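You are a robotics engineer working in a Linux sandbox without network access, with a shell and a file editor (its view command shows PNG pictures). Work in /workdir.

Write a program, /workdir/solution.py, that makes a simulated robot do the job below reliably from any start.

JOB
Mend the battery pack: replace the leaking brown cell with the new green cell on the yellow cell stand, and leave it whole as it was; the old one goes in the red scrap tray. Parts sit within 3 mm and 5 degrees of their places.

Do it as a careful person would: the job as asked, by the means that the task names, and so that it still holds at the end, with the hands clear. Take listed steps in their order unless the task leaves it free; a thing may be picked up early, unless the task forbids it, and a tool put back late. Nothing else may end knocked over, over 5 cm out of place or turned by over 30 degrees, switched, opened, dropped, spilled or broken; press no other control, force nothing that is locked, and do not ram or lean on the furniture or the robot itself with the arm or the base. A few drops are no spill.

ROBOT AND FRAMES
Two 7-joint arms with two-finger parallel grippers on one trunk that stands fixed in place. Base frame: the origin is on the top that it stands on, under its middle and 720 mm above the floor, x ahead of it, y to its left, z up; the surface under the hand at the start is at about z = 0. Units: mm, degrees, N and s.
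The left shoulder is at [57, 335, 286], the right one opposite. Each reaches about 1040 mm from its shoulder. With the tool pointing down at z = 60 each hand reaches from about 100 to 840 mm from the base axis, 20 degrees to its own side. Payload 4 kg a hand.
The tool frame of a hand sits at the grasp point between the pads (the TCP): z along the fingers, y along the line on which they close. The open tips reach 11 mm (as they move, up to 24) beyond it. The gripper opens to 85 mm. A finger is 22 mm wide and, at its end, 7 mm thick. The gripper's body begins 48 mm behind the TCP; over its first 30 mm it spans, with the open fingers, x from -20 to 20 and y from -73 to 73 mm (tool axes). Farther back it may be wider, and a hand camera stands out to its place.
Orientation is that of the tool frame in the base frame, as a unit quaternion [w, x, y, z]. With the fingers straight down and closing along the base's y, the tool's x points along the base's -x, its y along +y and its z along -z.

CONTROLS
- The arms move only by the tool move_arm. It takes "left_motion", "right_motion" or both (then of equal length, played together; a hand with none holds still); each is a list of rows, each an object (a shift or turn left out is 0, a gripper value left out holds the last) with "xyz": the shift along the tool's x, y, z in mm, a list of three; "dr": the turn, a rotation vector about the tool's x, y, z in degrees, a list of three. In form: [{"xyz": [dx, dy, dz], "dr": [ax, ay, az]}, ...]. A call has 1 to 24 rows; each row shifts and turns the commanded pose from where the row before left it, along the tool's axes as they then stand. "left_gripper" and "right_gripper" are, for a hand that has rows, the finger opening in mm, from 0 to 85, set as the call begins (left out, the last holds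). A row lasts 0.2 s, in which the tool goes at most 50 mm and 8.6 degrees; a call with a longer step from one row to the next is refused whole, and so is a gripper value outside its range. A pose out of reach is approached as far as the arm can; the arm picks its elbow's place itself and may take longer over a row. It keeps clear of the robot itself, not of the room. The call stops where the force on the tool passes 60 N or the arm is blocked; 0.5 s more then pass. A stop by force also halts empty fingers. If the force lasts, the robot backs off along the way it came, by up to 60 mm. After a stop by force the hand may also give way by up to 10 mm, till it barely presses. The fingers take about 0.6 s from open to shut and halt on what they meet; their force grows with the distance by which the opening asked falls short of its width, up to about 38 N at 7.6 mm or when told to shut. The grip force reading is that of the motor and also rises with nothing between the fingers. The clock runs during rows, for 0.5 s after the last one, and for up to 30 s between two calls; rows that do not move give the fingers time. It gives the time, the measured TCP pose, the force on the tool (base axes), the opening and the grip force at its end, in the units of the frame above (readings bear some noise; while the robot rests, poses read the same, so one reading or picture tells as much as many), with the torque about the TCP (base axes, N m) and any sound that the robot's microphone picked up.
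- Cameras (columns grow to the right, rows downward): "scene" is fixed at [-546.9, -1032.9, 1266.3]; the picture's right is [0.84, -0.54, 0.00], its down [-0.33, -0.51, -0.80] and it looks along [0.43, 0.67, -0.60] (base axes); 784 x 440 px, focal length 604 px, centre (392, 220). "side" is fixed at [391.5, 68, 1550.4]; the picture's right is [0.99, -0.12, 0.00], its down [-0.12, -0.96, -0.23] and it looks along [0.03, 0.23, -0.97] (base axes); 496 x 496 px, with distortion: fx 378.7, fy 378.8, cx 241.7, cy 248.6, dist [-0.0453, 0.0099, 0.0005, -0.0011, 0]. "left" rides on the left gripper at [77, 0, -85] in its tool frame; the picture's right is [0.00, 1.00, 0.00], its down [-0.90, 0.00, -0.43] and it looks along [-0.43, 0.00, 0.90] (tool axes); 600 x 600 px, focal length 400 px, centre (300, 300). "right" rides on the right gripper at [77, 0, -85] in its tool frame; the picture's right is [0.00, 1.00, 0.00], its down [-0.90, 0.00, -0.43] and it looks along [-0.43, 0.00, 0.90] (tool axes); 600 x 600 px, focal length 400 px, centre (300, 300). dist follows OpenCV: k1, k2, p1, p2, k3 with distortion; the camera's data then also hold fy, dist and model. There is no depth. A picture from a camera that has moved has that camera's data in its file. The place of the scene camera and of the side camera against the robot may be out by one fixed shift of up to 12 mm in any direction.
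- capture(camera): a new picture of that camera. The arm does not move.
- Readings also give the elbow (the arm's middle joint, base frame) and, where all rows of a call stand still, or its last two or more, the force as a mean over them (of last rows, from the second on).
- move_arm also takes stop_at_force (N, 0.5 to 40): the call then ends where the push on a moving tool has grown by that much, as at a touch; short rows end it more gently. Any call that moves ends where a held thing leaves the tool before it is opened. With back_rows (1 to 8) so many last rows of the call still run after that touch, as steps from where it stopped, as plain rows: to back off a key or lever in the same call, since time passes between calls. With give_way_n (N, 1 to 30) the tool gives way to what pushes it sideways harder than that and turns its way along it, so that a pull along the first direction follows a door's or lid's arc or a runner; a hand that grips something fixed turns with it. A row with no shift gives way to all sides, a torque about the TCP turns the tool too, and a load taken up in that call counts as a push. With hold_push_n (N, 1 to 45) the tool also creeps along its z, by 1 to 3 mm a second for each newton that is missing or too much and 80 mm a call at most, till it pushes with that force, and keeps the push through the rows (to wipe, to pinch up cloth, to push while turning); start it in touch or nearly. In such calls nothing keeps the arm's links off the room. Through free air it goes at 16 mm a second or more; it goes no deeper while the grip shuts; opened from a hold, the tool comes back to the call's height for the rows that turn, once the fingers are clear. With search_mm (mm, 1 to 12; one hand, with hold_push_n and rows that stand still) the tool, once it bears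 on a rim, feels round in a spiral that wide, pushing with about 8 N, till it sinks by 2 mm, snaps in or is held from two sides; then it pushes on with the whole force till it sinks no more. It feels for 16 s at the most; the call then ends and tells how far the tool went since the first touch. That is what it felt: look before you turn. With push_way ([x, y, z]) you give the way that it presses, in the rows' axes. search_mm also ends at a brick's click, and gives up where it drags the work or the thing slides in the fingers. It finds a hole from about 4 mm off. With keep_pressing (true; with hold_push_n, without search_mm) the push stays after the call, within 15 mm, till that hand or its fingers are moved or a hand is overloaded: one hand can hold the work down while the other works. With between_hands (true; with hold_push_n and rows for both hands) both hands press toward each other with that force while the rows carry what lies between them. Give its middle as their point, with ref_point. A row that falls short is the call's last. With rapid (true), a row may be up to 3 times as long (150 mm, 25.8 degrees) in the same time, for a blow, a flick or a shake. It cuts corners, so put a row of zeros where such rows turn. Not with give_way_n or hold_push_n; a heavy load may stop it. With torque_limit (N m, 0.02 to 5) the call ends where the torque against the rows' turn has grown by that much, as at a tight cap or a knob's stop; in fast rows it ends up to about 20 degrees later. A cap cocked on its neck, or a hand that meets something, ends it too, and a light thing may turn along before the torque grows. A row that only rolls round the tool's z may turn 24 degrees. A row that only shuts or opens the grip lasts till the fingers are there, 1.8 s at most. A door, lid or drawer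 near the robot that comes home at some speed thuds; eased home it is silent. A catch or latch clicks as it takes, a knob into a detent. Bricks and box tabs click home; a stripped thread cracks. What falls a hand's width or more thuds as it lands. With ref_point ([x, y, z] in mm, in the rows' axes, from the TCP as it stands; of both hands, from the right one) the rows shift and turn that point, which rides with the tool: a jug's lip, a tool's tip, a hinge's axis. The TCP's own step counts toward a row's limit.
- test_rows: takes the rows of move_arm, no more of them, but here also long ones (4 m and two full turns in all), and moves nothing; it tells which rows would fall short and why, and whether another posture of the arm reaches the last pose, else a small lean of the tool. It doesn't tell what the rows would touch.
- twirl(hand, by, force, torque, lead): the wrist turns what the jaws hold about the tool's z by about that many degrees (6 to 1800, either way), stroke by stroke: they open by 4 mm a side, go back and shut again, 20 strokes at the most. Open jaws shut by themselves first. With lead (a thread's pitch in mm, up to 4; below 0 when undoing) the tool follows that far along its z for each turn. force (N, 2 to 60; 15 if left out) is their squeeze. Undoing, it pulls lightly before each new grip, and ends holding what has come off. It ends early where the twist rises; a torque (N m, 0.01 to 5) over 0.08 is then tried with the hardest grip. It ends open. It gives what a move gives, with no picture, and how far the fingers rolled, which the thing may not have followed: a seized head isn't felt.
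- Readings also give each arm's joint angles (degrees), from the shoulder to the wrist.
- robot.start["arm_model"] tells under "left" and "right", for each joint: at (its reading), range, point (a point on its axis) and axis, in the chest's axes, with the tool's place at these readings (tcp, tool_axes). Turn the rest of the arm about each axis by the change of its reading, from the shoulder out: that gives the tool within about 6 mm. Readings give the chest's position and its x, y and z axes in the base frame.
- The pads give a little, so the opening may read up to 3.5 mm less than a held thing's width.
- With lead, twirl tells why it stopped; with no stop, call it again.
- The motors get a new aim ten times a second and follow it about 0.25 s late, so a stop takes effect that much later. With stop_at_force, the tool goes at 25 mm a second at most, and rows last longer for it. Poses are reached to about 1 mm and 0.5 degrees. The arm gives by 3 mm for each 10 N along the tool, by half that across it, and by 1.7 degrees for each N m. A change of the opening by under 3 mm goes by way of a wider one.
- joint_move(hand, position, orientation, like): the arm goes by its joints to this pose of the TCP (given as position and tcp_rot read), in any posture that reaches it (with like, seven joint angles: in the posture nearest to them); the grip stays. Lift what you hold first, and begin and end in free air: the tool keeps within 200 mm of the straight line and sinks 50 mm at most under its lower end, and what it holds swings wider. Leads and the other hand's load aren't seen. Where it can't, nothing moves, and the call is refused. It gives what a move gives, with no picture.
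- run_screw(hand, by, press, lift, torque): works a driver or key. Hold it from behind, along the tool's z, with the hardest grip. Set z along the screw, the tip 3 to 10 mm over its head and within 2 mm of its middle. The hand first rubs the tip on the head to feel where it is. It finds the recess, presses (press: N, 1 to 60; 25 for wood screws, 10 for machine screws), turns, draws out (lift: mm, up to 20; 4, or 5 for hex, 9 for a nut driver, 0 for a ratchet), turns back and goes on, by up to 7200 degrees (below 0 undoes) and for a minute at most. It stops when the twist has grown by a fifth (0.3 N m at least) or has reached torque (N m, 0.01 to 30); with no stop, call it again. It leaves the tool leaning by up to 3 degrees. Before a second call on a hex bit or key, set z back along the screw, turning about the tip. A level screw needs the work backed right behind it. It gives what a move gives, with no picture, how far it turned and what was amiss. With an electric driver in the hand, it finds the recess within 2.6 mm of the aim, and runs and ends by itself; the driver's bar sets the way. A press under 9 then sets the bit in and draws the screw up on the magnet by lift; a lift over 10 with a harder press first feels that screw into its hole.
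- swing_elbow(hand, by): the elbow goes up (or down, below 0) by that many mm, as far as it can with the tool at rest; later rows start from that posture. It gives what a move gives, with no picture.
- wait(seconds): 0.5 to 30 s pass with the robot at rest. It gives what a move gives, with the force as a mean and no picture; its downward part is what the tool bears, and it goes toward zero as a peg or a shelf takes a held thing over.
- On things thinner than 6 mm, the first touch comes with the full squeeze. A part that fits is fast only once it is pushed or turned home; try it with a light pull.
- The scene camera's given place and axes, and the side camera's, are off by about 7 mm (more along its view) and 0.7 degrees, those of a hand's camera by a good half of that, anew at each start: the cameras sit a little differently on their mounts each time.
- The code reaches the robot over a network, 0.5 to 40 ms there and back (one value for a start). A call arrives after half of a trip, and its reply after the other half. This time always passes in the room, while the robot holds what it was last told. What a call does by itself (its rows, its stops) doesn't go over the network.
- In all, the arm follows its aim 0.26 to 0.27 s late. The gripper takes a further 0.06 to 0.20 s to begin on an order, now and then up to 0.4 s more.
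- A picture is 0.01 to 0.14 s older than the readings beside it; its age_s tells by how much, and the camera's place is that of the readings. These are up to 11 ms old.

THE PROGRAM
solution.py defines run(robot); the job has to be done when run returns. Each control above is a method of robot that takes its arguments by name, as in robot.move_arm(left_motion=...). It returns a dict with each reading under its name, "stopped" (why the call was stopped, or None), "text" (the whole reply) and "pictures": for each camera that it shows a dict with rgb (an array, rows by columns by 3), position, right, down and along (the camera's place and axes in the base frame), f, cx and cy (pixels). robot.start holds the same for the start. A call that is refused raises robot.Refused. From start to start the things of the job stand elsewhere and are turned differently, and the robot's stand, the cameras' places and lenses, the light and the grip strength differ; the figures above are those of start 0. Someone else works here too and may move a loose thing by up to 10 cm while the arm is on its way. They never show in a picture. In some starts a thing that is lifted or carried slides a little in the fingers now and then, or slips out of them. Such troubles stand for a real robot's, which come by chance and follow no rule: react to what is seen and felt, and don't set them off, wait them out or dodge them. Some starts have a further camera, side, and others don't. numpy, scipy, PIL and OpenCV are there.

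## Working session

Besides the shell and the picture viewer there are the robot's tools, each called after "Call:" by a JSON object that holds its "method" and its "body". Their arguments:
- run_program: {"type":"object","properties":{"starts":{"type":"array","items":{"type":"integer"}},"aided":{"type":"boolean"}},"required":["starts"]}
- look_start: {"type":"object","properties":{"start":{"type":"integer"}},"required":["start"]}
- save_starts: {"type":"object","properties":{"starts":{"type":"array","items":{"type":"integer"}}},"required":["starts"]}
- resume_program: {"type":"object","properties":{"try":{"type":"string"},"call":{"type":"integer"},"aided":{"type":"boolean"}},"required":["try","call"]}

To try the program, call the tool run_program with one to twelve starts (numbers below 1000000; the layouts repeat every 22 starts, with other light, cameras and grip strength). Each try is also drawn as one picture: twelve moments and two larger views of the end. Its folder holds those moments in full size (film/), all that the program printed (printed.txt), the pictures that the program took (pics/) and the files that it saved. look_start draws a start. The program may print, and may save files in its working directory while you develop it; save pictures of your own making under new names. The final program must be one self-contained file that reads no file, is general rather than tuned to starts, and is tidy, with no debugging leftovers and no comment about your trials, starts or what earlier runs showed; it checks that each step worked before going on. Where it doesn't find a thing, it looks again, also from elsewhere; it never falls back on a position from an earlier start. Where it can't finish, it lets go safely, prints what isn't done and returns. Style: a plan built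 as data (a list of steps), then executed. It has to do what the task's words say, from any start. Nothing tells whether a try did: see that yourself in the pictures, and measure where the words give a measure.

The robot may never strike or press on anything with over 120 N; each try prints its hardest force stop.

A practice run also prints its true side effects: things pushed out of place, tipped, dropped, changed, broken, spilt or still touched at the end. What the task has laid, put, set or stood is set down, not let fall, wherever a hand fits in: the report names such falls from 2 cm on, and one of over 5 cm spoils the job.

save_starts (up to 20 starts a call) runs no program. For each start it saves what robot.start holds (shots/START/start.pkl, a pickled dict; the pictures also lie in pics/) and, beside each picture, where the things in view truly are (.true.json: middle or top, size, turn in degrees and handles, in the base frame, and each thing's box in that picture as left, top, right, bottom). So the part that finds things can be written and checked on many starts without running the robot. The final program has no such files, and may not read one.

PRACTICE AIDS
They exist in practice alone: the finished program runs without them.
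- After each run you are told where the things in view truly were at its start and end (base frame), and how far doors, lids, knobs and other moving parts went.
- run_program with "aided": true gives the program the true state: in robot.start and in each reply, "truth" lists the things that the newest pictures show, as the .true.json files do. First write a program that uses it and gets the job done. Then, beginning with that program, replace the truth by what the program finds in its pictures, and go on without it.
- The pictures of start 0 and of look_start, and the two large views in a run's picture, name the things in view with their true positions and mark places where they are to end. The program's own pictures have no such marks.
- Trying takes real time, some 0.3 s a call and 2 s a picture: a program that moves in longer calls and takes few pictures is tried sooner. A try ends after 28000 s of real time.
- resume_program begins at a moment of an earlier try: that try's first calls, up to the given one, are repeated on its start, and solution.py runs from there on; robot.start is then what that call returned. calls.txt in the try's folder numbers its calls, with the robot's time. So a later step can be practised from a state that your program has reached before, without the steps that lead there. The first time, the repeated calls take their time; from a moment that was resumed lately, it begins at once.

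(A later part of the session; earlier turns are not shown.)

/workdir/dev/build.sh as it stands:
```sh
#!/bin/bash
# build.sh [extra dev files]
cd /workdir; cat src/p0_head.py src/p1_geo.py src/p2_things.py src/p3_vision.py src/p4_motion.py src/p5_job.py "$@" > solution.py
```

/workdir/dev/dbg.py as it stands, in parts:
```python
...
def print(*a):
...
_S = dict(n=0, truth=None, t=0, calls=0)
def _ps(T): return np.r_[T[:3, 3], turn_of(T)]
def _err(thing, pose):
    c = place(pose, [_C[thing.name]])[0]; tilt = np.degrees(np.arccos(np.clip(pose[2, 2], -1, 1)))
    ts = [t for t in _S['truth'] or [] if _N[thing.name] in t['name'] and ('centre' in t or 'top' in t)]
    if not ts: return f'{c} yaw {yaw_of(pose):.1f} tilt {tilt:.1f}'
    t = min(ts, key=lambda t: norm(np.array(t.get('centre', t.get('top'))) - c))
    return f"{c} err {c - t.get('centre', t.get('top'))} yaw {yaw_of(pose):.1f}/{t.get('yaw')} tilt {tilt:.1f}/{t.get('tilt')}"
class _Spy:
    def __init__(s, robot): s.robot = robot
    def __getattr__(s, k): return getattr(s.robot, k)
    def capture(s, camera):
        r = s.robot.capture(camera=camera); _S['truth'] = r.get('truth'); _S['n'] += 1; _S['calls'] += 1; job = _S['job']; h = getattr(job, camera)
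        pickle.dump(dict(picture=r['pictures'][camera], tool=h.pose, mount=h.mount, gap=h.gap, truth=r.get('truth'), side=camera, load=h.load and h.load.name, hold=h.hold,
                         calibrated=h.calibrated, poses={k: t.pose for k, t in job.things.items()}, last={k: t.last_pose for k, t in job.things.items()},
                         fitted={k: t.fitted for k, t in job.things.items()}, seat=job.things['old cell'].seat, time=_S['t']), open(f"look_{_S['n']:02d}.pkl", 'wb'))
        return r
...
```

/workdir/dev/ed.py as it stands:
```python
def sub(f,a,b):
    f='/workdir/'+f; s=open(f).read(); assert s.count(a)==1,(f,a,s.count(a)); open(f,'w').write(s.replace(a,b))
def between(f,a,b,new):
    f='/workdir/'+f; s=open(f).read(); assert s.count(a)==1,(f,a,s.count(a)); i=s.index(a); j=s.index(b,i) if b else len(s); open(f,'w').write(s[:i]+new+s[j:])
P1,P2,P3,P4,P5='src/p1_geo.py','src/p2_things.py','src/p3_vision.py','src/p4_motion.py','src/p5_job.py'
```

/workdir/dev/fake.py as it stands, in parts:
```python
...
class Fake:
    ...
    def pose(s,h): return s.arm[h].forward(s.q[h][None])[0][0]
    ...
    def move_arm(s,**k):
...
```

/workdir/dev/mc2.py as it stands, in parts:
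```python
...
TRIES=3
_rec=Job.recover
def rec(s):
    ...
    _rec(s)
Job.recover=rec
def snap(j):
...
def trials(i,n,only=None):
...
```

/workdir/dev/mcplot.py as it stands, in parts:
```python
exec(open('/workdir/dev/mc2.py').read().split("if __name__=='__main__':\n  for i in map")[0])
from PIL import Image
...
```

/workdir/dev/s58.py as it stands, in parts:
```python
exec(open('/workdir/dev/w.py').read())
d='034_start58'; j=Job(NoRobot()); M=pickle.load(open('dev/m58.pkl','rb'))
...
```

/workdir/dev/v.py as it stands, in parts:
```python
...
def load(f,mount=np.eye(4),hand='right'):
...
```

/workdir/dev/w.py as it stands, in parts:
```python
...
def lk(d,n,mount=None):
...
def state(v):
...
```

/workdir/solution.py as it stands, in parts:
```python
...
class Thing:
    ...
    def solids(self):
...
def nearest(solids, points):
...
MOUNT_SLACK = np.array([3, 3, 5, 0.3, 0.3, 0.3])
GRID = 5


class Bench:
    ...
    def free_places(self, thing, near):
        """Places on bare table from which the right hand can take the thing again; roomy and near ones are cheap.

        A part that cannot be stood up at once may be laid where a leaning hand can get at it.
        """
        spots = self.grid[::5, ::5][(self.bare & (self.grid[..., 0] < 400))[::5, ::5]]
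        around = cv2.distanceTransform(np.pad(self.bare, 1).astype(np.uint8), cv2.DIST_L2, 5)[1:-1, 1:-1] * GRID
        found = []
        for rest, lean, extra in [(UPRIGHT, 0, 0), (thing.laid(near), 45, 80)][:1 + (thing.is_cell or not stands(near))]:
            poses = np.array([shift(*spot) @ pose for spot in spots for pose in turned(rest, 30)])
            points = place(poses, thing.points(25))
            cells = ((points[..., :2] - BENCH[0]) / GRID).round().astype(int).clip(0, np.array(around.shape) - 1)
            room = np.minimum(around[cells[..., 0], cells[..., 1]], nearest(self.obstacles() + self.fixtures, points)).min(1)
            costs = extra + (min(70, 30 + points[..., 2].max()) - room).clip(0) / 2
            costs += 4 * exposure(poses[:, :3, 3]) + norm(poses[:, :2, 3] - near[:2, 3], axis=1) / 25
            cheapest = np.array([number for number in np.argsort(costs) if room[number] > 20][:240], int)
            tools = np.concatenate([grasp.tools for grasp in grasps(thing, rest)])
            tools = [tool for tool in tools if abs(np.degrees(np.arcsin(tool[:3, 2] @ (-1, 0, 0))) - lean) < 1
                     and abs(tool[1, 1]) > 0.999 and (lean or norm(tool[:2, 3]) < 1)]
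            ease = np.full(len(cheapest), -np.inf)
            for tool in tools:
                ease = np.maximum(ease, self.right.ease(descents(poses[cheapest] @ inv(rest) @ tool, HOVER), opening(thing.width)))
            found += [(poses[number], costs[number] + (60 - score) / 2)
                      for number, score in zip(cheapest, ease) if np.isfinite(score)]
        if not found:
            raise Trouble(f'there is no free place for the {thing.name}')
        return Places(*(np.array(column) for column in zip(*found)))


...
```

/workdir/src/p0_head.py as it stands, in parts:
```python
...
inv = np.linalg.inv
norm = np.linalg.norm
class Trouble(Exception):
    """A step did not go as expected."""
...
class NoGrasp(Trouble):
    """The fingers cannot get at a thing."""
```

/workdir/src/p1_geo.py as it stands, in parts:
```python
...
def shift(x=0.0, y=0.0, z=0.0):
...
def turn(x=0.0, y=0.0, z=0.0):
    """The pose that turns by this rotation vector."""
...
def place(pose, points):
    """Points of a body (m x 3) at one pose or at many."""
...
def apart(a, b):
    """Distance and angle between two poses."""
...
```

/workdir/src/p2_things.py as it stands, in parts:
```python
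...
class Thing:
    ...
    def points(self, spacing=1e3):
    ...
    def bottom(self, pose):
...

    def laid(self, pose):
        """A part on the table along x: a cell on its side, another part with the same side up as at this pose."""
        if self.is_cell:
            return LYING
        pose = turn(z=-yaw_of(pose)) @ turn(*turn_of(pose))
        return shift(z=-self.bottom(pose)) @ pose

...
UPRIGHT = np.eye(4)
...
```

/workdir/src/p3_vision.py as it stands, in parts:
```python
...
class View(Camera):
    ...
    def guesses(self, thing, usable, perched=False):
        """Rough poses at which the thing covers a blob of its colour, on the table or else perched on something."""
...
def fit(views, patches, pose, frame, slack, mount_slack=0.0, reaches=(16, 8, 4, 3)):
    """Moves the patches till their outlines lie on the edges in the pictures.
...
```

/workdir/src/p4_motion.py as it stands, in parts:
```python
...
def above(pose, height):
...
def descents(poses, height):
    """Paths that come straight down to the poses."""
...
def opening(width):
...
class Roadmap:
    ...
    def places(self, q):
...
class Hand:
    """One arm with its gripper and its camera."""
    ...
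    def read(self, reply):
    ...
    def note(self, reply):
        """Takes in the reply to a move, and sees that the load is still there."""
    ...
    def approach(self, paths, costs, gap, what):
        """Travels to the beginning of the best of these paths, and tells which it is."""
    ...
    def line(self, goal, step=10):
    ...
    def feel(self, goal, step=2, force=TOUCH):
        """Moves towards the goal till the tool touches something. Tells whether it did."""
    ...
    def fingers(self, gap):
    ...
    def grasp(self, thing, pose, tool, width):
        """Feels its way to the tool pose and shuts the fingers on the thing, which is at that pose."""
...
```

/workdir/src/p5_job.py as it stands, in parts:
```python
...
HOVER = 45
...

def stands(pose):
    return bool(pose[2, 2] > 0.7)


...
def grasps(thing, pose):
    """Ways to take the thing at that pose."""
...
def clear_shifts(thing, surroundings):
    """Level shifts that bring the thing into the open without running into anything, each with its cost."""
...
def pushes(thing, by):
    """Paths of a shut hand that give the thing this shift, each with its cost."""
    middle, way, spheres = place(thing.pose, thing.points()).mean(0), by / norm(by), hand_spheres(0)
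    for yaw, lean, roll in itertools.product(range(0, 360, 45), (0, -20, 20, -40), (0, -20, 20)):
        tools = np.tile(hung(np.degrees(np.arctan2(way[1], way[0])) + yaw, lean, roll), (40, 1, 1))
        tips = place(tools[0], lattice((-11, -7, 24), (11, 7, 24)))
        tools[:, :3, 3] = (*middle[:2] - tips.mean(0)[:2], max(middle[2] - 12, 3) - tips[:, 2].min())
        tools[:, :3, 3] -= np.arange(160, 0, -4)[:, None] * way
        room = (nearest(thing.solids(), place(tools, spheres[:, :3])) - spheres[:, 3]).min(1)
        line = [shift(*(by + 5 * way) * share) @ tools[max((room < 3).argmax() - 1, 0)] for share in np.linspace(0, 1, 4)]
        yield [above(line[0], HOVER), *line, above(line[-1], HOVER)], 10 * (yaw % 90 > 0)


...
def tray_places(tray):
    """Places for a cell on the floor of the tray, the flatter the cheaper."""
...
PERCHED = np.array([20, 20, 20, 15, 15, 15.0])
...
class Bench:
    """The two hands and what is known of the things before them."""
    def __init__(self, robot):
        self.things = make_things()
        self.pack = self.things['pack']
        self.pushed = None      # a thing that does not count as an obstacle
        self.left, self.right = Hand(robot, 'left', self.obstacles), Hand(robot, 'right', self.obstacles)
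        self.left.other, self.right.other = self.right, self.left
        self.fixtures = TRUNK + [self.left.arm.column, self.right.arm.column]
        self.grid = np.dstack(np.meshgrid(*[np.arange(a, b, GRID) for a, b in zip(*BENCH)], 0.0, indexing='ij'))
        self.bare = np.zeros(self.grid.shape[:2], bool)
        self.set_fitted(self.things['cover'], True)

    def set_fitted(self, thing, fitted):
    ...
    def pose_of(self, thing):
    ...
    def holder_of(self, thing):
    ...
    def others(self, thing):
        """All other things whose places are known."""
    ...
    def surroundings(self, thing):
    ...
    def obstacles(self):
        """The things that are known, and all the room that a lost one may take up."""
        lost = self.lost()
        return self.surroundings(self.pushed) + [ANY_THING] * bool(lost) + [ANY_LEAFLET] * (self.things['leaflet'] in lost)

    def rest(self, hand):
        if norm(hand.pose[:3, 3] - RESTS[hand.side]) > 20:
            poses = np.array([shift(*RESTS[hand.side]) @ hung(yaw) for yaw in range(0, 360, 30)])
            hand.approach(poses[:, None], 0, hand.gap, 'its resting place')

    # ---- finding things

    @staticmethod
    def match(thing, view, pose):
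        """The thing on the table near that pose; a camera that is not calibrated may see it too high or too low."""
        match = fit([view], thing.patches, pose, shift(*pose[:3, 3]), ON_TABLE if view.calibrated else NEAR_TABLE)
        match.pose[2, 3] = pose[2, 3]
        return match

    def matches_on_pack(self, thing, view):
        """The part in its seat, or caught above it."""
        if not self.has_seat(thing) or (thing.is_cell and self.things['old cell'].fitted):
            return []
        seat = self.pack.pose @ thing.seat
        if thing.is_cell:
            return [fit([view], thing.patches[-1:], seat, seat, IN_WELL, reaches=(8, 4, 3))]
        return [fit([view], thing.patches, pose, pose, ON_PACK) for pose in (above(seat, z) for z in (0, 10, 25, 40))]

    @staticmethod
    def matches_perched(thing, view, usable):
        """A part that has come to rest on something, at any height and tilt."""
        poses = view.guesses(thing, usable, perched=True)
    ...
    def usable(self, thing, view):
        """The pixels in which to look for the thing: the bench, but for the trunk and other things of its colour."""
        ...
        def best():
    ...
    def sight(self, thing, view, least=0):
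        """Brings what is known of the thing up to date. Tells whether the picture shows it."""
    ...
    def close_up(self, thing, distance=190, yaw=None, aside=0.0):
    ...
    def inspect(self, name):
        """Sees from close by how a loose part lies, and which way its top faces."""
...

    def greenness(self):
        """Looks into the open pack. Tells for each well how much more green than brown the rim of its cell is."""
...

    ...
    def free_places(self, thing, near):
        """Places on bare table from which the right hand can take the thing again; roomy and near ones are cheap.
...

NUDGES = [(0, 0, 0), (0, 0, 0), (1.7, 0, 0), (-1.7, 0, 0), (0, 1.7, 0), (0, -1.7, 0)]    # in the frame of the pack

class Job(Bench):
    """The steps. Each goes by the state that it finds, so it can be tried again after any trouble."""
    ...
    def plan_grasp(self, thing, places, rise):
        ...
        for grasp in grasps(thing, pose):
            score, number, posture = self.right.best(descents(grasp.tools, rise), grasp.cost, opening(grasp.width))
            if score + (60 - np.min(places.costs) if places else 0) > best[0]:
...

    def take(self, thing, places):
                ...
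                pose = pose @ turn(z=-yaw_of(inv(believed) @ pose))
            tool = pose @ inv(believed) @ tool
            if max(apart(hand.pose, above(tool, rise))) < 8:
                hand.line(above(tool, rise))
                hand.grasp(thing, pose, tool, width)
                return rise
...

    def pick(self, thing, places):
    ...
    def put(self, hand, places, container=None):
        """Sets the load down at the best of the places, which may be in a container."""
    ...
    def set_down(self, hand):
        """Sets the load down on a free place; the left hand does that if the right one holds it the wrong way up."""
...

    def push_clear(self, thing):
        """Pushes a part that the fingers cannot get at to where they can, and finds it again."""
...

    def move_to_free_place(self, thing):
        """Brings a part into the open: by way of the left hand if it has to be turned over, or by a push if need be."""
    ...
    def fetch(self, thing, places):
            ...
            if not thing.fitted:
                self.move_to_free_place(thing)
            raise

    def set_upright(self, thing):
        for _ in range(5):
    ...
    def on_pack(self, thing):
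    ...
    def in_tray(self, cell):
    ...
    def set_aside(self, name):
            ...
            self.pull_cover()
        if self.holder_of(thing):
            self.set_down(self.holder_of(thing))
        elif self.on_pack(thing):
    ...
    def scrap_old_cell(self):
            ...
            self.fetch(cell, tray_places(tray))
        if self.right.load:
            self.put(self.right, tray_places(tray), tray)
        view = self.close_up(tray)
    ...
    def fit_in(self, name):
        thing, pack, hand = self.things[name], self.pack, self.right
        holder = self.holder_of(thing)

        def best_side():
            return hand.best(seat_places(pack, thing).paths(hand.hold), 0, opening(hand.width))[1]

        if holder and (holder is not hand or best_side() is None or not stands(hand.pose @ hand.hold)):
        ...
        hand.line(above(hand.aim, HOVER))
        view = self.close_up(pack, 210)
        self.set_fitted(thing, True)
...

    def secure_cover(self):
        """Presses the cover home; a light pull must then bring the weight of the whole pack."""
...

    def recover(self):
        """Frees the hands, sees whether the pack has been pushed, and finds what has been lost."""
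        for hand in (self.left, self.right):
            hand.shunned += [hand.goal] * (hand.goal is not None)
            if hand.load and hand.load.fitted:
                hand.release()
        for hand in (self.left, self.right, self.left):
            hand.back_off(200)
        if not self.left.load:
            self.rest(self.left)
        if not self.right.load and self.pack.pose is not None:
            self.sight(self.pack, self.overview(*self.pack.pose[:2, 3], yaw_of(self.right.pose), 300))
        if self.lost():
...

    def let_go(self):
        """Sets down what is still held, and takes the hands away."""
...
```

View /workdir/dev/m.png

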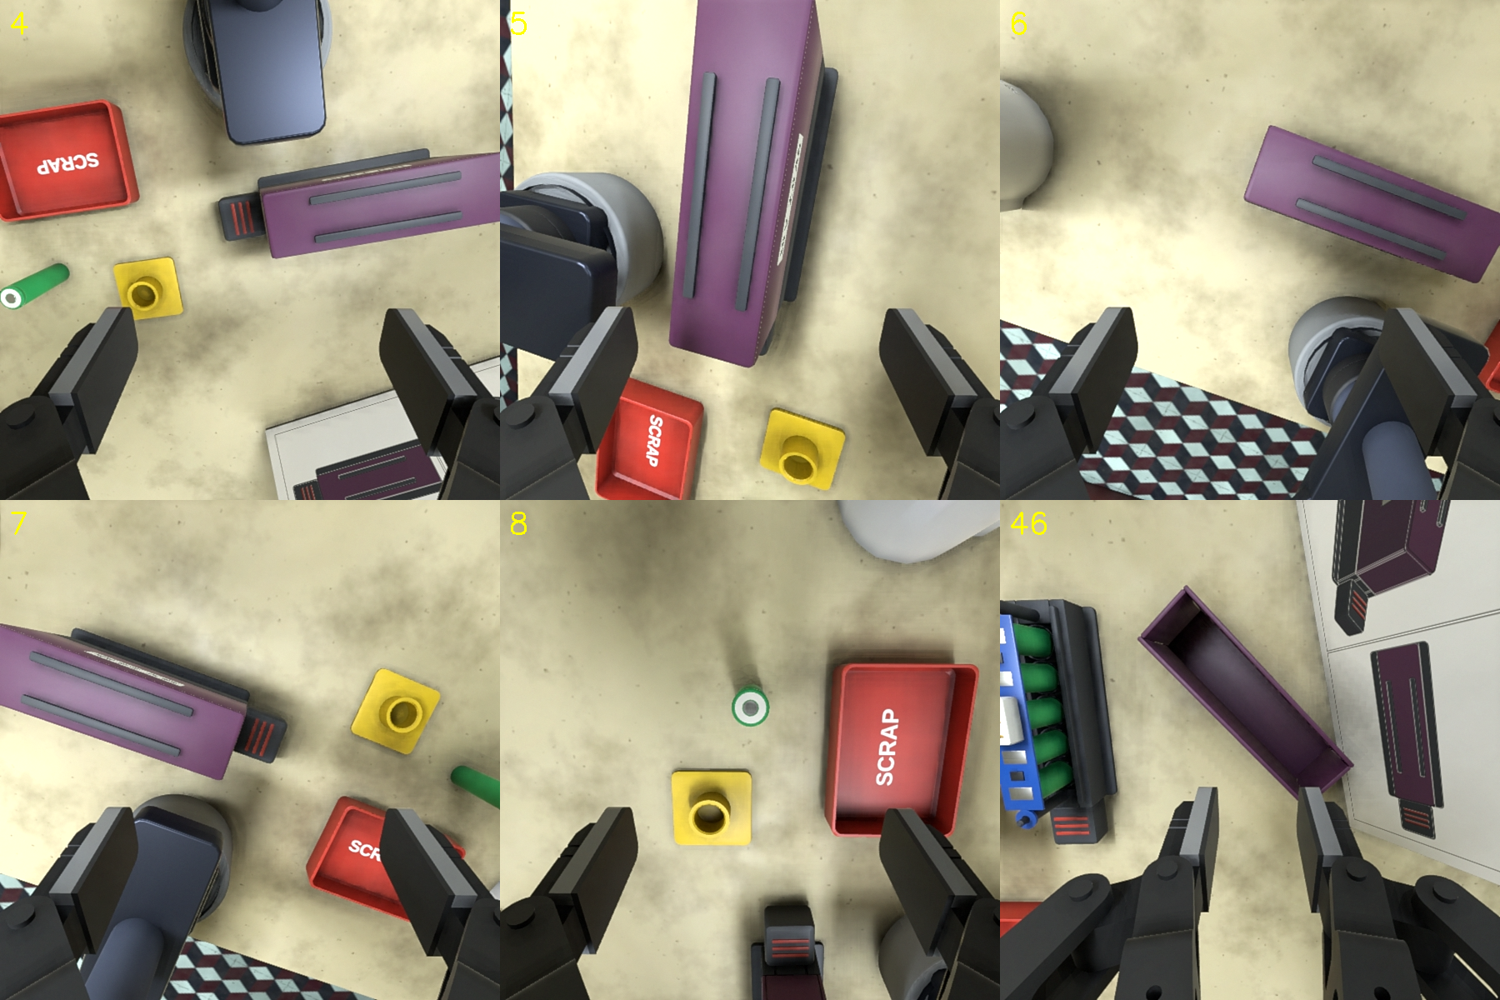

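```bash
cd /workdir; cat > dev/t.py <<'EOF'
exec(open('/workdir/dev/w.py').read())
_d=open('/workdir/dev/dbg.py').read(); _S={}; exec(_d[_d.index('_N = '):_d.index('_S = ')]); exec(_d[_d.index('def _err'):_d.index('class _Spy')])
def rolls(thing,pose,step):
    m=shift(*thing.points().mean(0)); return [pose@m@turn(x=a)@inv(m) for a in range(0,360,step)]
for n in (13,14,15,16,18,20,21,23,24,26,27,29):
    v=lk('037_start1103',n); j=state(v); _S['truth']=v.d['truth']; t=j.things['cover']; t0=time.time()
    us=j.usable(t,v); g=v.guesses(t,us,perched=True); t1=time.time()
    ms=sorted((fit([v],t.patches,p,shift(*p[:3,3]),PERCHED) for p in g),key=lambda m:-m.merit); t2=time.time()
    print(n,len(g),f'{t1-t0:.1f} {t2-t1:.1f}')
    if not ms: continue
    m=ms[0]; print(f'   a {m.share:.2f} n{m.count}',_err(t,m.pose))
    for k in range(2):
        r=sorted((fit([v],t.patches,p,shift(*place(p,t.points()).mean(0)),PERCHED,reaches=(24,16,8,4,3)) for p in rolls(t,m.pose,30)),key=lambda m:-m.merit)
        m=r[0]; print(f'   b {m.share:.2f} n{m.count}',_err(t,m.pose),f'{time.time()-t2:.1f}',[round(x.merit) for x in r[:6]])
EOF
python dev/t.py
```

```text
13 12 0.3 0.3
   a 0.74 n151 [157.6 170.3  77.5] err [ 5.6  1.3 -4.5] yaw -87.1/-87.0 tilt 148.1/55
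   b 0.71 n258 [152.6 168.7  81.2] err [ 0.6 -0.3 -0.8] yaw -86.6/-87.0 tilt 54.8/55 0.4 [184, 124, 122, 115, 107, 103]
   b 0.71 n258 [152.6 168.7  81.2] err [ 0.6 -0.3 -0.8] yaw -86.6/-87.0 tilt 54.8/55 0.9 [184, 182, 122, 110, 102, 100]
14 12 0.4 0.3
   a 0.98 n119 [170.3 180.6  42.9] err [ 18.3  11.6 -39.1] yaw -87.9/-87.0 tilt 64.8/55
   b 1.00 n108 [168.7 179.5  46.4] err [ 16.7  10.5 -35.6] yaw -87.8/-87.0 tilt 63.8/55 0.5 [108, 72, 70, 70, 70, 65]
   b 1.00 n107 [166.8 178.3  50.4] err [ 14.8   9.3 -31.6] yaw -87.6/-87.0 tilt 62.8/55 1.0 [107, 70, 68, 67, 64, 61]
15 10 0.2 0.3
   a 0.65 n135 [152.6 169.2  78.9] err [ 0.6  0.2 -3.1] yaw -86.9/-87.0 tilt 69.2/55
   b 0.68 n256 [152.4 169.2  81.8] err [ 0.4  0.2 -0.2] yaw -87.1/-87.0 tilt 55.4/55 0.5 [175, 106, 86, 81, 80, 79]
   b 0.68 n256 [152.4 169.2  81.8] err [ 0.4  0.2 -0.2] yaw -87.1/-87.0 tilt 55.5/55 1.0 [175, 157, 107, 106, 81, 79]
16 12 0.2 0.3
   a 0.67 n140 [157.2 168.6  76.6] err [ 5.2 -0.4 -5.4] yaw -86.4/-87.0 tilt 76.3/55
   b 0.64 n136 [159.4 171.2  78.4] err [ 7.4  2.2 -3.6] yaw -86.6/-87.0 tilt 168.5/55 0.5 [87, 84, 84, 84, 84, 74]
   b 0.91 n191 [152.8 168.8  83.2] err [ 0.8 -0.2  1.2] yaw -86.5/-87.0 tilt 53.2/55 0.9 [173, 171, 91, 84, 69, 69]
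18 12 0.1 0.3
   a 0.53 n116 [156.5 174.2  54.9] err [  0.5   7.2 -27.1] yaw -89.2/-89.0 tilt 85.2/38
   b 0.56 n123 [160.4 173.9  59. ] err [  4.4   6.9 -23. ] yaw -89.5/-89.0 tilt 161.4/38 0.5 [69, 66, 57, 57, 56, 53]
   b 0.61 n188 [154.4 171.   75.7] err [-1.6  4.  -6.3] yaw -89.0/-89.0 tilt 40.9/38 0.9 [116, 94, 72, 71, 69, 64]
20 12 0.3 0.3
   a 0.76 n159 [152.9 167.6  80.8] err [-3.1  0.6 -1.2] yaw -89.2/-89.0 tilt 144.7/38
   b 0.92 n370 [155.9 168.7  80.5] err [-0.1  1.7 -1.5] yaw -89.1/-89.0 tilt 38.9/38 0.4 [341, 194, 123, 112, 112, 110]
   b 0.92 n369 [155.9 168.7  80.6] err [-0.1  1.7 -1.4] yaw -89.1/-89.0 tilt 38.8/38 0.8 [339, 194, 122, 115, 115, 114]
21 12 0.1 0.3
   a 0.68 n104 [155.5 188.3  77.4] err [-0.5 21.3 -4.6] yaw -89.3/-89.0 tilt 98.2/38
   b 0.57 n256 [155.6 167.2  81.5] err [-0.4  0.2 -0.5] yaw -89.4/-89.0 tilt 37.7/38 0.5 [145, 98, 83, 83, 80, 73]
   b 0.57 n256 [155.6 167.2  81.5] err [-0.4  0.2 -0.5] yaw -89.4/-89.0 tilt 37.7/38 1.0 [145, 144, 99, 99, 70, 66]
23 12 0.3 0.3
   a 0.78 n161 [157.7 166.6  86.9] err [ 1.7 -0.4  4.9] yaw -89.1/-89.0 tilt 80.0/38
   b 0.96 n385 [155.6 168.5  80.4] err [-0.4  1.5 -1.6] yaw -89.1/-89.0 tilt 38.6/38 0.4 [371, 197, 197, 125, 125, 121]
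   b 0.97 n386 [155.6 168.5  80.4] err [-0.4  1.5 -1.6] yaw -89.1/-89.0 tilt 38.7/38 0.8 [373, 197, 125, 123, 121, 120]
24 12 0.2 0.3
   a 0.60 n145 [149.7 161.4  75.5] err [-6.3 -5.6 -6.5] yaw -89.2/-89.0 tilt 82.7/38
   b 0.68 n290 [150.5 187.   62.4] err [ -5.5  20.  -19.6] yaw -89.3/-89.0 tilt 29.3/38 0.5 [197, 81, 79, 78, 77, 77]
   b 0.68 n293 [150.4 187.4  62.5] err [ -5.6  20.4 -19.5] yaw -89.3/-89.0 tilt 29.7/38 0.9 [199, 172, 102, 98, 98, 74]
26 10 0.3 0.3
   a 0.90 n369 [155.7 168.1  80.8] err [-0.3  1.1 -1.2] yaw -89.4/-89.0 tilt 37.9/38
   b 0.88 n359 [155.6 168.2  80.6] err [-0.4  1.2 -1.4] yaw -89.4/-89.0 tilt 38.5/38 0.5 [315, 185, 179, 119, 118, 115]
   b 0.88 n359 [155.6 168.2  80.6] err [-0.4  1.2 -1.4] yaw -89.4/-89.0 tilt 38.5/38 0.9 [315, 185, 179, 121, 119, 115]
27 11 0.2 0.3
   a 0.83 n370 [156.6 168.1  82. ] err [ 0.6  1.1 -0. ] yaw -89.2/-89.0 tilt 38.3/38
   b 0.83 n370 [156.6 168.1  81.9] err [ 0.6  1.1 -0.1] yaw -89.2/-89.0 tilt 38.3/38 0.5 [306, 115, 112, 112, 62, 54]
   b 0.82 n369 [156.6 168.1  81.9] err [ 0.6  1.1 -0.1] yaw -89.2/-89.0 tilt 38.3/38 0.9 [304, 112, 112, 76, 68, 60]
29 12 0.2 0.4
   a 0.80 n374 [157.4 167.7  81.9] err [ 0.4 -0.3 -0.1] yaw -88.6/-89.0 tilt 39.7/40
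   b 0.85 n397 [156.3 168.3  80. ] err [-0.7  0.3 -2. ] yaw -87.8/-89.0 tilt 37.0/40 0.5 [339, 140, 137, 131, 107, 41]
   b 0.87 n405 [156.3 168.2  80.1] err [-0.7  0.2 -1.9] yaw -87.9/-89.0 tilt 37.0/40 1.0 [353, 135, 132, 128, 106, 45]
```

```bash
cd /workdir; cat > dev/t.py <<'EOF'
exec(open('/workdir/dev/ed.py').read())
# perched fit
between(P5,"    @staticmethod\n    def matches_perched","    @staticmethod\n    def matches_in_depth",'''    @staticmethod
    def matches_perched(thing, view, usable):
        """A part that has come to rest on something, at any height and tilt. Its outline says little about its roll."""
        def fits(poses):
            return [fit([view], thing.patches, pose, shift(*thing.middle(pose)), PERCHED, reaches=(24, 16, 8, 4, 3))
                    for pose in poses]

        matches = fits(view.guesses(thing, usable, perched=True))
        for _ in range(2 if matches and not thing.is_cell else 0):
            pose, middle = max(matches, key=lambda match: match.merit).pose, shift(*thing.middle(UPRIGHT))
            matches += fits(pose @ middle @ turn(x=roll) @ inv(middle) for roll in range(0, 360, 30))
        return [match for match in matches
                if match.share > (0.7 if thing.is_cell else 0.55) and thing.is_perched(match.pose)]

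''')
sub(P2,"""    def laid(self, pose):""",'''    def middle(self, pose):
        return place(pose, self.points()).mean(0)

    def is_perched(self, pose):
        """Whether the pose is clearly higher or more tilted than one on the table."""
        alike = [abs(pose[2, :3]) @ abs(rest[2, :3]) for rest in self.rests]
        higher = self.middle(pose)[2] - self.middle(self.rests[np.argmax(alike)])[2]
        return self.bottom(pose) > -5 and (higher > 5 or max(alike) < 0.98)

    def laid(self, pose):''')
sub(P5,"place(thing.pose, thing.points()).mean(0), by / norm(by)","thing.middle(thing.pose), by / norm(by)")
# approach in the plane of the fingers
sub(P5,"def stands(pose):\n    return bool(pose[2, 2] > 0.7)",'''def approaches(tools, distance):
    """Paths that come down to the tool poses as steeply as the plane between the fingers allows."""
    across = tools[:, :3, 1]
    back, paths = (0, 0, 1) - across * across[:, 2:], np.stack([tools, tools], 1)
    paths[:, 0, :3, 3] += distance * back / norm(back, axis=1, keepdims=True)
    return paths


def stands(pose):
    return bool(pose[2, 2] > 0.5)''')
sub(P5,"self.right.best(descents(grasp.tools, rise), grasp.cost","self.right.best(approaches(grasp.tools, rise), grasp.cost")
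sub(P5,"""            tool = pose @ inv(believed) @ tool
            if max(apart(hand.pose, above(tool, rise))) < 8:
                hand.line(above(tool, rise))
""","""            poised, tool = approaches(pose @ inv(believed) @ tool[None], rise)[0]
            if max(apart(hand.pose, poised)) < 8:
                hand.line(poised)
""")
# making room
sub(P5,"        self.pushed = None      # a thing that does not count as an obstacle\n","        self.ignored = None     # a thing that does not count as an obstacle for now\n")
sub(P5,"self.surroundings(self.pushed)","self.surroundings(self.ignored)")
sub(P5,"""    def rest(self, hand):""",'''    @contextlib.contextmanager
    def ignoring(self, thing):
        self.ignored = thing
        try:
            yield
        finally:
            self.ignored = None

    def rest(self, hand):''')
between(P5,"    def push_clear(self","    def set_upright(self",'''    def access(self, thing, pose, ignored=None):
        """How easily the right hand would get at the thing in that pose."""
        ways, ease = grasps(thing, pose), -100
        with self.ignoring(ignored):
            for width in {grasp.width for grasp in ways}:
                tools = np.concatenate([grasp.tools for grasp in ways if grasp.width == width])
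                ease = max(ease, *self.right.ease(approaches(tools, HOVER), opening(width)))
        return ease

    def push_clear(self, thing):
        """Pushes a loose part to where the fingers can get at it, and finds it again."""
        ways = []
        for by, cost in () if thing.fitted else clear_shifts(thing, self.surroundings(thing) + self.fixtures):
            cost -= self.access(thing, shift(*by) @ thing.pose, thing)
            ways += [(path, cost + more) for path, more in pushes(thing, by)]
        if not ways:
            raise NoGrasp(f'the {thing.name} cannot be pushed')
        paths, costs = (np.array(column) for column in zip(*ways))
        with self.ignoring(thing):
            ease = {hand: hand.ease(paths, 0) - costs for hand in (self.right, self.left)}
        hand = max(ease, key=lambda hand: ease[hand].max())
        if ease[hand].max() == -np.inf:
            raise NoGrasp(f'no hand gets behind the {thing.name}')
        self.rest(hand.other)
        hand.fingers(0)
        _, start, *_, end, _ = paths[hand.approach(paths[:, :2], -ease[hand], 0, f'the {thing.name}')]
        if hand.feel(start, 4, 5):
            raise Trouble(f'the fingers met something on their way to the {thing.name}')
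        hand.feel(end, 4, 6)
        thing.pose, thing.last_pose = None, hand.pose @ inv(start) @ thing.pose
        self.take_stock()

    def carry_clear(self, thing):
        """Carries a part to a free place, by way of the left hand if it has to be turned over and that can be done."""
        pose = self.pose_of(thing)
        if not thing.is_cell and not stands(pose):
            with contextlib.suppress(NoGrasp):
                self.pick(thing, None)
        if not self.right.load:
            self.pick(thing, self.free_places(thing, pose))
        self.set_down(self.right)

    def in_the_way(self, thing):
        """The thing itself, and then the loose parts that keep the hand from it."""
        yield thing
        pose = self.pose_of(thing)
        for other in self.others(thing):
            if other.name in LOOSE_PARTS and self.access(thing, pose, other) > self.access(thing, pose) + 10:
                yield other

    def bring_out(self, thing):
        """Moves a part into the open, or else one that is in its way. Carrying goes before pushing."""
        for move in (self.carry_clear, self.push_clear):
            for part in self.in_the_way(thing):
                with contextlib.suppress(NoGrasp):
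                    return move(part)
        raise Trouble(f'the {thing.name} is hemmed in')

    def fetch(self, thing, places):
        """Picks the thing up for one of the places. If no grasp will do that, it is brought out for the next try."""
        try:
            self.pick(thing, places)
        except NoGrasp:
            self.bring_out(thing)
            raise

    def free_hands(self, keeping=None):
        for hand in (self.left, self.right):
            if hand.load not in (None, keeping):
                self.set_down(hand)

''')
sub(P5,"""            self.move_to_free_place(thing)
        raise Trouble(f'the {thing.name} does not stand')""","""            self.bring_out(thing)
        raise Trouble(f'the {thing.name} does not stand')""")
sub(P5,"NUDGES = [","LOOSE_PARTS = ('cover', 'board', 'new cell')\nNUDGES = [")
between(P5,"        if self.holder_of(thing):\n            self.set_down(self.holder_of(thing))","        if self.right.load:\n            self.put(self.right, tray_places",'''        self.free_hands()
        for _ in range(4):
            if not self.on_pack(thing):
                return
            self.bring_out(thing)
        raise Trouble(f'the {name} is still on the pack')

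    def scrap_old_cell(self):
        cell, tray = self.things['old cell'], self.things['tray']
        self.free_hands(cell)
        if not self.right.load and (cell.fitted or not self.in_tray(cell)):
            self.fetch(cell, tray_places(tray))
''')
sub(P5,"""        thing, pack, hand = self.things[name], self.pack, self.right
        holder = self.holder_of(thing)
""","""        thing, pack, hand = self.things[name], self.pack, self.right
        if name == 'cover' and not self.things['board'].fitted:
            self.fit_in('board')
        self.free_hands(thing)
        holder = self.holder_of(thing)
""")
between(P5,"        view = self.close_up(pack, 210)","    def secure_cover","        self.check_seat(thing)\n\n")
sub(P5,"""    def greenness(self):""",'''    def check_seat(self, thing):
        """Sees that the part is in its seat. If it is not, it counts as loose or as lost from now on."""
        view = self.close_up(self.pack, 210)
        self.set_fitted(thing, True)
        self.sight(self.pack, view)
        self.set_fitted(thing, False)
        self.sight(thing, view)
        if not thing.fitted:
            raise Trouble(f'the {thing.name} is not in its seat')

    def greenness(self):''')
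sub(P5,"    def recover(self):\n","    def take_stock(self):\n")
sub(P5,"""    def let_go(self):""",'''    def recover(self):
        """Takes stock. A cover that has come down on the pack is taken off, as it may have unseated the board."""
        self.take_stock()
        cover, board = self.things['cover'], self.things['board']
        if board.fitted and cover.pose is not None and self.on_pack(cover):
            self.inspect('cover')
            if not cover.fitted:
                self.set_aside('cover')
        if board.fitted and cover.pose is not None:
            self.check_seat(board)

    def let_go(self):''')
s=open('/workdir/dev/mc2.py').read().replace('_rec=Job.recover','_rec=Job.take_stock').replace('Job.recover=rec','Job.take_stock=rec'); open('/workdir/dev/mc2.py','w').write(s)
EOF
python dev/t.py; grep -n "move_to_free_place\|self.pushed" src/*; cat > dev/drop.py <<'EOF'

# random forced drops
import random
_D = dict(cfg=[], carries={}, hops=0)
_NAMES = ['cover', 'cover', 'cover', 'board', 'board', 'new cell', 'new cell', 'old cell']
_init2 = Bench.__init__
def init2(self, robot):
    rnd = random.Random(str(robot.start['left_position'] + robot.start['right_position']))
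    for name in sorted(set(rnd.sample(_NAMES, 2))):
        _D['cfg'].append((name, 1 if 'cell' in name else rnd.choice((1, 2)), rnd.choice((0, 1, 1, 1, 2, 2)), round(rnd.gauss(0, 12)), round(rnd.gauss(0, 10)), 0))
    print('  drops', _D['cfg']); _init2(self, robot)
Bench.__init__ = init2
def _maybe(hand):
    if not hand.load: return
    for c in _D['cfg']:
        name, nth, hop, rx, ry, dz = c
        if name == hand.load.name and nth == _D['carries'].get(name) and hop <= _D['hops']:
            _D['cfg'].remove(c); R = hand.robot.robot; s = hand.side
            if dz: R.move_arm(**{s + '_motion': [{'xyz': (hand.pose[2, :3] * dz / 6).tolist()}] * 6})
            n = int(np.hypot(rx, ry) / 6) + 1
            R.move_arm(**{s + '_motion': [{'dr': [rx / n, ry / n, 0]}] * n})
            R.move_arm(**{s + '_motion': [{'xyz': [0, 0, 0]}] * 5, s + '_gripper': 85})
            R.move_arm(**{s + '_motion': [{'dr': [-rx / n, -ry / n, 0]}] * n})
            if dz < 0: R.move_arm(**{s + '_motion': [{'xyz': (-hand.pose[2, :3] * dz / 6).tolist()}] * 6})
            print('  DROPPED', c, (hand.pose @ hand.hold)[:3, 3])
            hand.note(R.move_arm(**{s + '_motion': [{'xyz': [0, 0, 0]}], s + '_gripper': 0}))
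_lift2 = Hand.lift
def lift2(self, height):
    _D['carries'][self.load.name] = _D['carries'].get(self.load.name, 0) + 1; _D['hops'] = 0
    _lift2(self, height); _maybe(self)
Hand.lift = lift2
_hop2 = Hand.hop
def hop2(self, q):
    ok = _hop2(self, q)
    if self.load: _D['hops'] += 1; _maybe(self)
    return ok
Hand.hop = hop2
EOF
cp dev/drop.py dev/rdrop.py
(timeout 280 python dev/mc2.py 4 14 8 > dev/f1.txt 2>&1 & timeout 280 python dev/mc2.py 4 0 1 > dev/f2.txt 2>&1; wait); cat dev/f1.txt dev/f2.txt | grep -c "^MC"; cat dev/f1.txt dev/f2.txt | grep "^MC" | grep -E " NO |push" | cut -c1-250; grep -i -A12 traceback dev/f1.txt dev/f2.txt; grep -v "^MC" dev/f1.txt dev/f2.txt | cut -c1-200
```

```text
29
MC 14 cell 0 lying ok [178.  76.] [49. 61.] cpu17 sim136 push>181,105 r^new:0 v340,-242l0t90h95 r^new:45 v340,-275l45t0h46 r^new:0 v113,89l0t0h179
MC 14 cell 3 lying NO [239. -90.] [224.  86.] cpu130 sim460 push>283,-125 r^cover:0 v390,-250l0t0h45 r^cover:12 v390,-250l12t0h45 r^cover:12 v390,-250l12t0h45 r^cover:12 v390,-250l12t0h45 the new cell does not stand r^cover:12 v390,-250l12t0h45 r^cov
MC 14 board 0 down NO [65. 71.] [ 30. -51.] cpu94 sim613 push>72,43 push>79,10 push>73,39 push>79,10 push>73,39 the board does not stand push>79,10 push>73,39 push>79,10 push>73,39 push>79,10 the board does not stand push>73,39 push>79,10 push>73,39 
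MC 1 cell 2 lying ok [ 68. -93.] [138. -15.] cpu29 sim232 push>8,-85 push>-67,-116 r^new:0 v240,-57l0t90h73 r^new:35 v215,200l55t0h61 r^new:13 v124,10l13t0h102
dev/f1.txt:14 cpu15 sim169 c86 p20 hold44 l^cover:12 v365,-175l12t0h108 r^board:0 v15,150l0t0h114 r^old:13 v36,-198l49t62h118
dev/f2.txt:0 cpu16 sim160 c80 p20 hold56 l^cover:0 v315,-200l0t0h93 r^board:0 v90,150l0t0h114 r^old:13 v36,-198l49t62h103
dev/f2.txt:1 cpu14 sim171 c85 p20 hold44 l^cover:0 v315,-250l0t0h96 r^board:0 v90,150l0t0h127 r^old:25 v36,-198l37t62h102
```

```bash
cd /workdir; cat > dev/t.py <<'EOF'
exec(open('/workdir/dev/ed.py').read())
sub(P5,"""            cheapest = np.array([number""","""            for other in self.others(thing):
                if other.name in LOOSE_PARTS and not stands(other.pose):
                    costs += (200 - nearest(other.solids(), points).min(1)).clip(0) / 2
            cheapest = np.array([number""")
sub(P5,"LOOSE_PARTS = ('cover', 'board', 'new cell')\n","")
sub(P5,"GRID = 5\n","LOOSE_PARTS = ('cover', 'board', 'new cell')\nGRID = 5\n")
EOF
python dev/t.py; cat > dev/one.py <<'EOF'
exec(open('/workdir/dev/mc2.py').read().split("if __name__=='__main__':\n  for i in map")[0])
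for a in sys.argv[2:]:
    i,name,k=a.split(','); trials(int(i),int(sys.argv[1]),(name,int(k)))
EOF
python dev/one.py 4 14,cell,3 | cut -c1-400; dev/build.sh dev/dbg.py dev/rdrop.py; python -m py_compile solution.py
```

```text
14 cpu13 sim169 c86 p20 hold44 l^cover:12 v365,-175l12t0h108 r^board:0 v15,150l0t0h114 r^old:13 v36,-198l49t62h118
MC 14 cell 3 lying ok [239. -90.] [224.  86.] cpu21 sim225 push>283,-125 r^cover:0 v390,-250l0t0h45 r^new:35 v318,-191l0t90h45 r^new:45 v315,-175l45t0h90 r^new:0 v113,89l0t0h102
```

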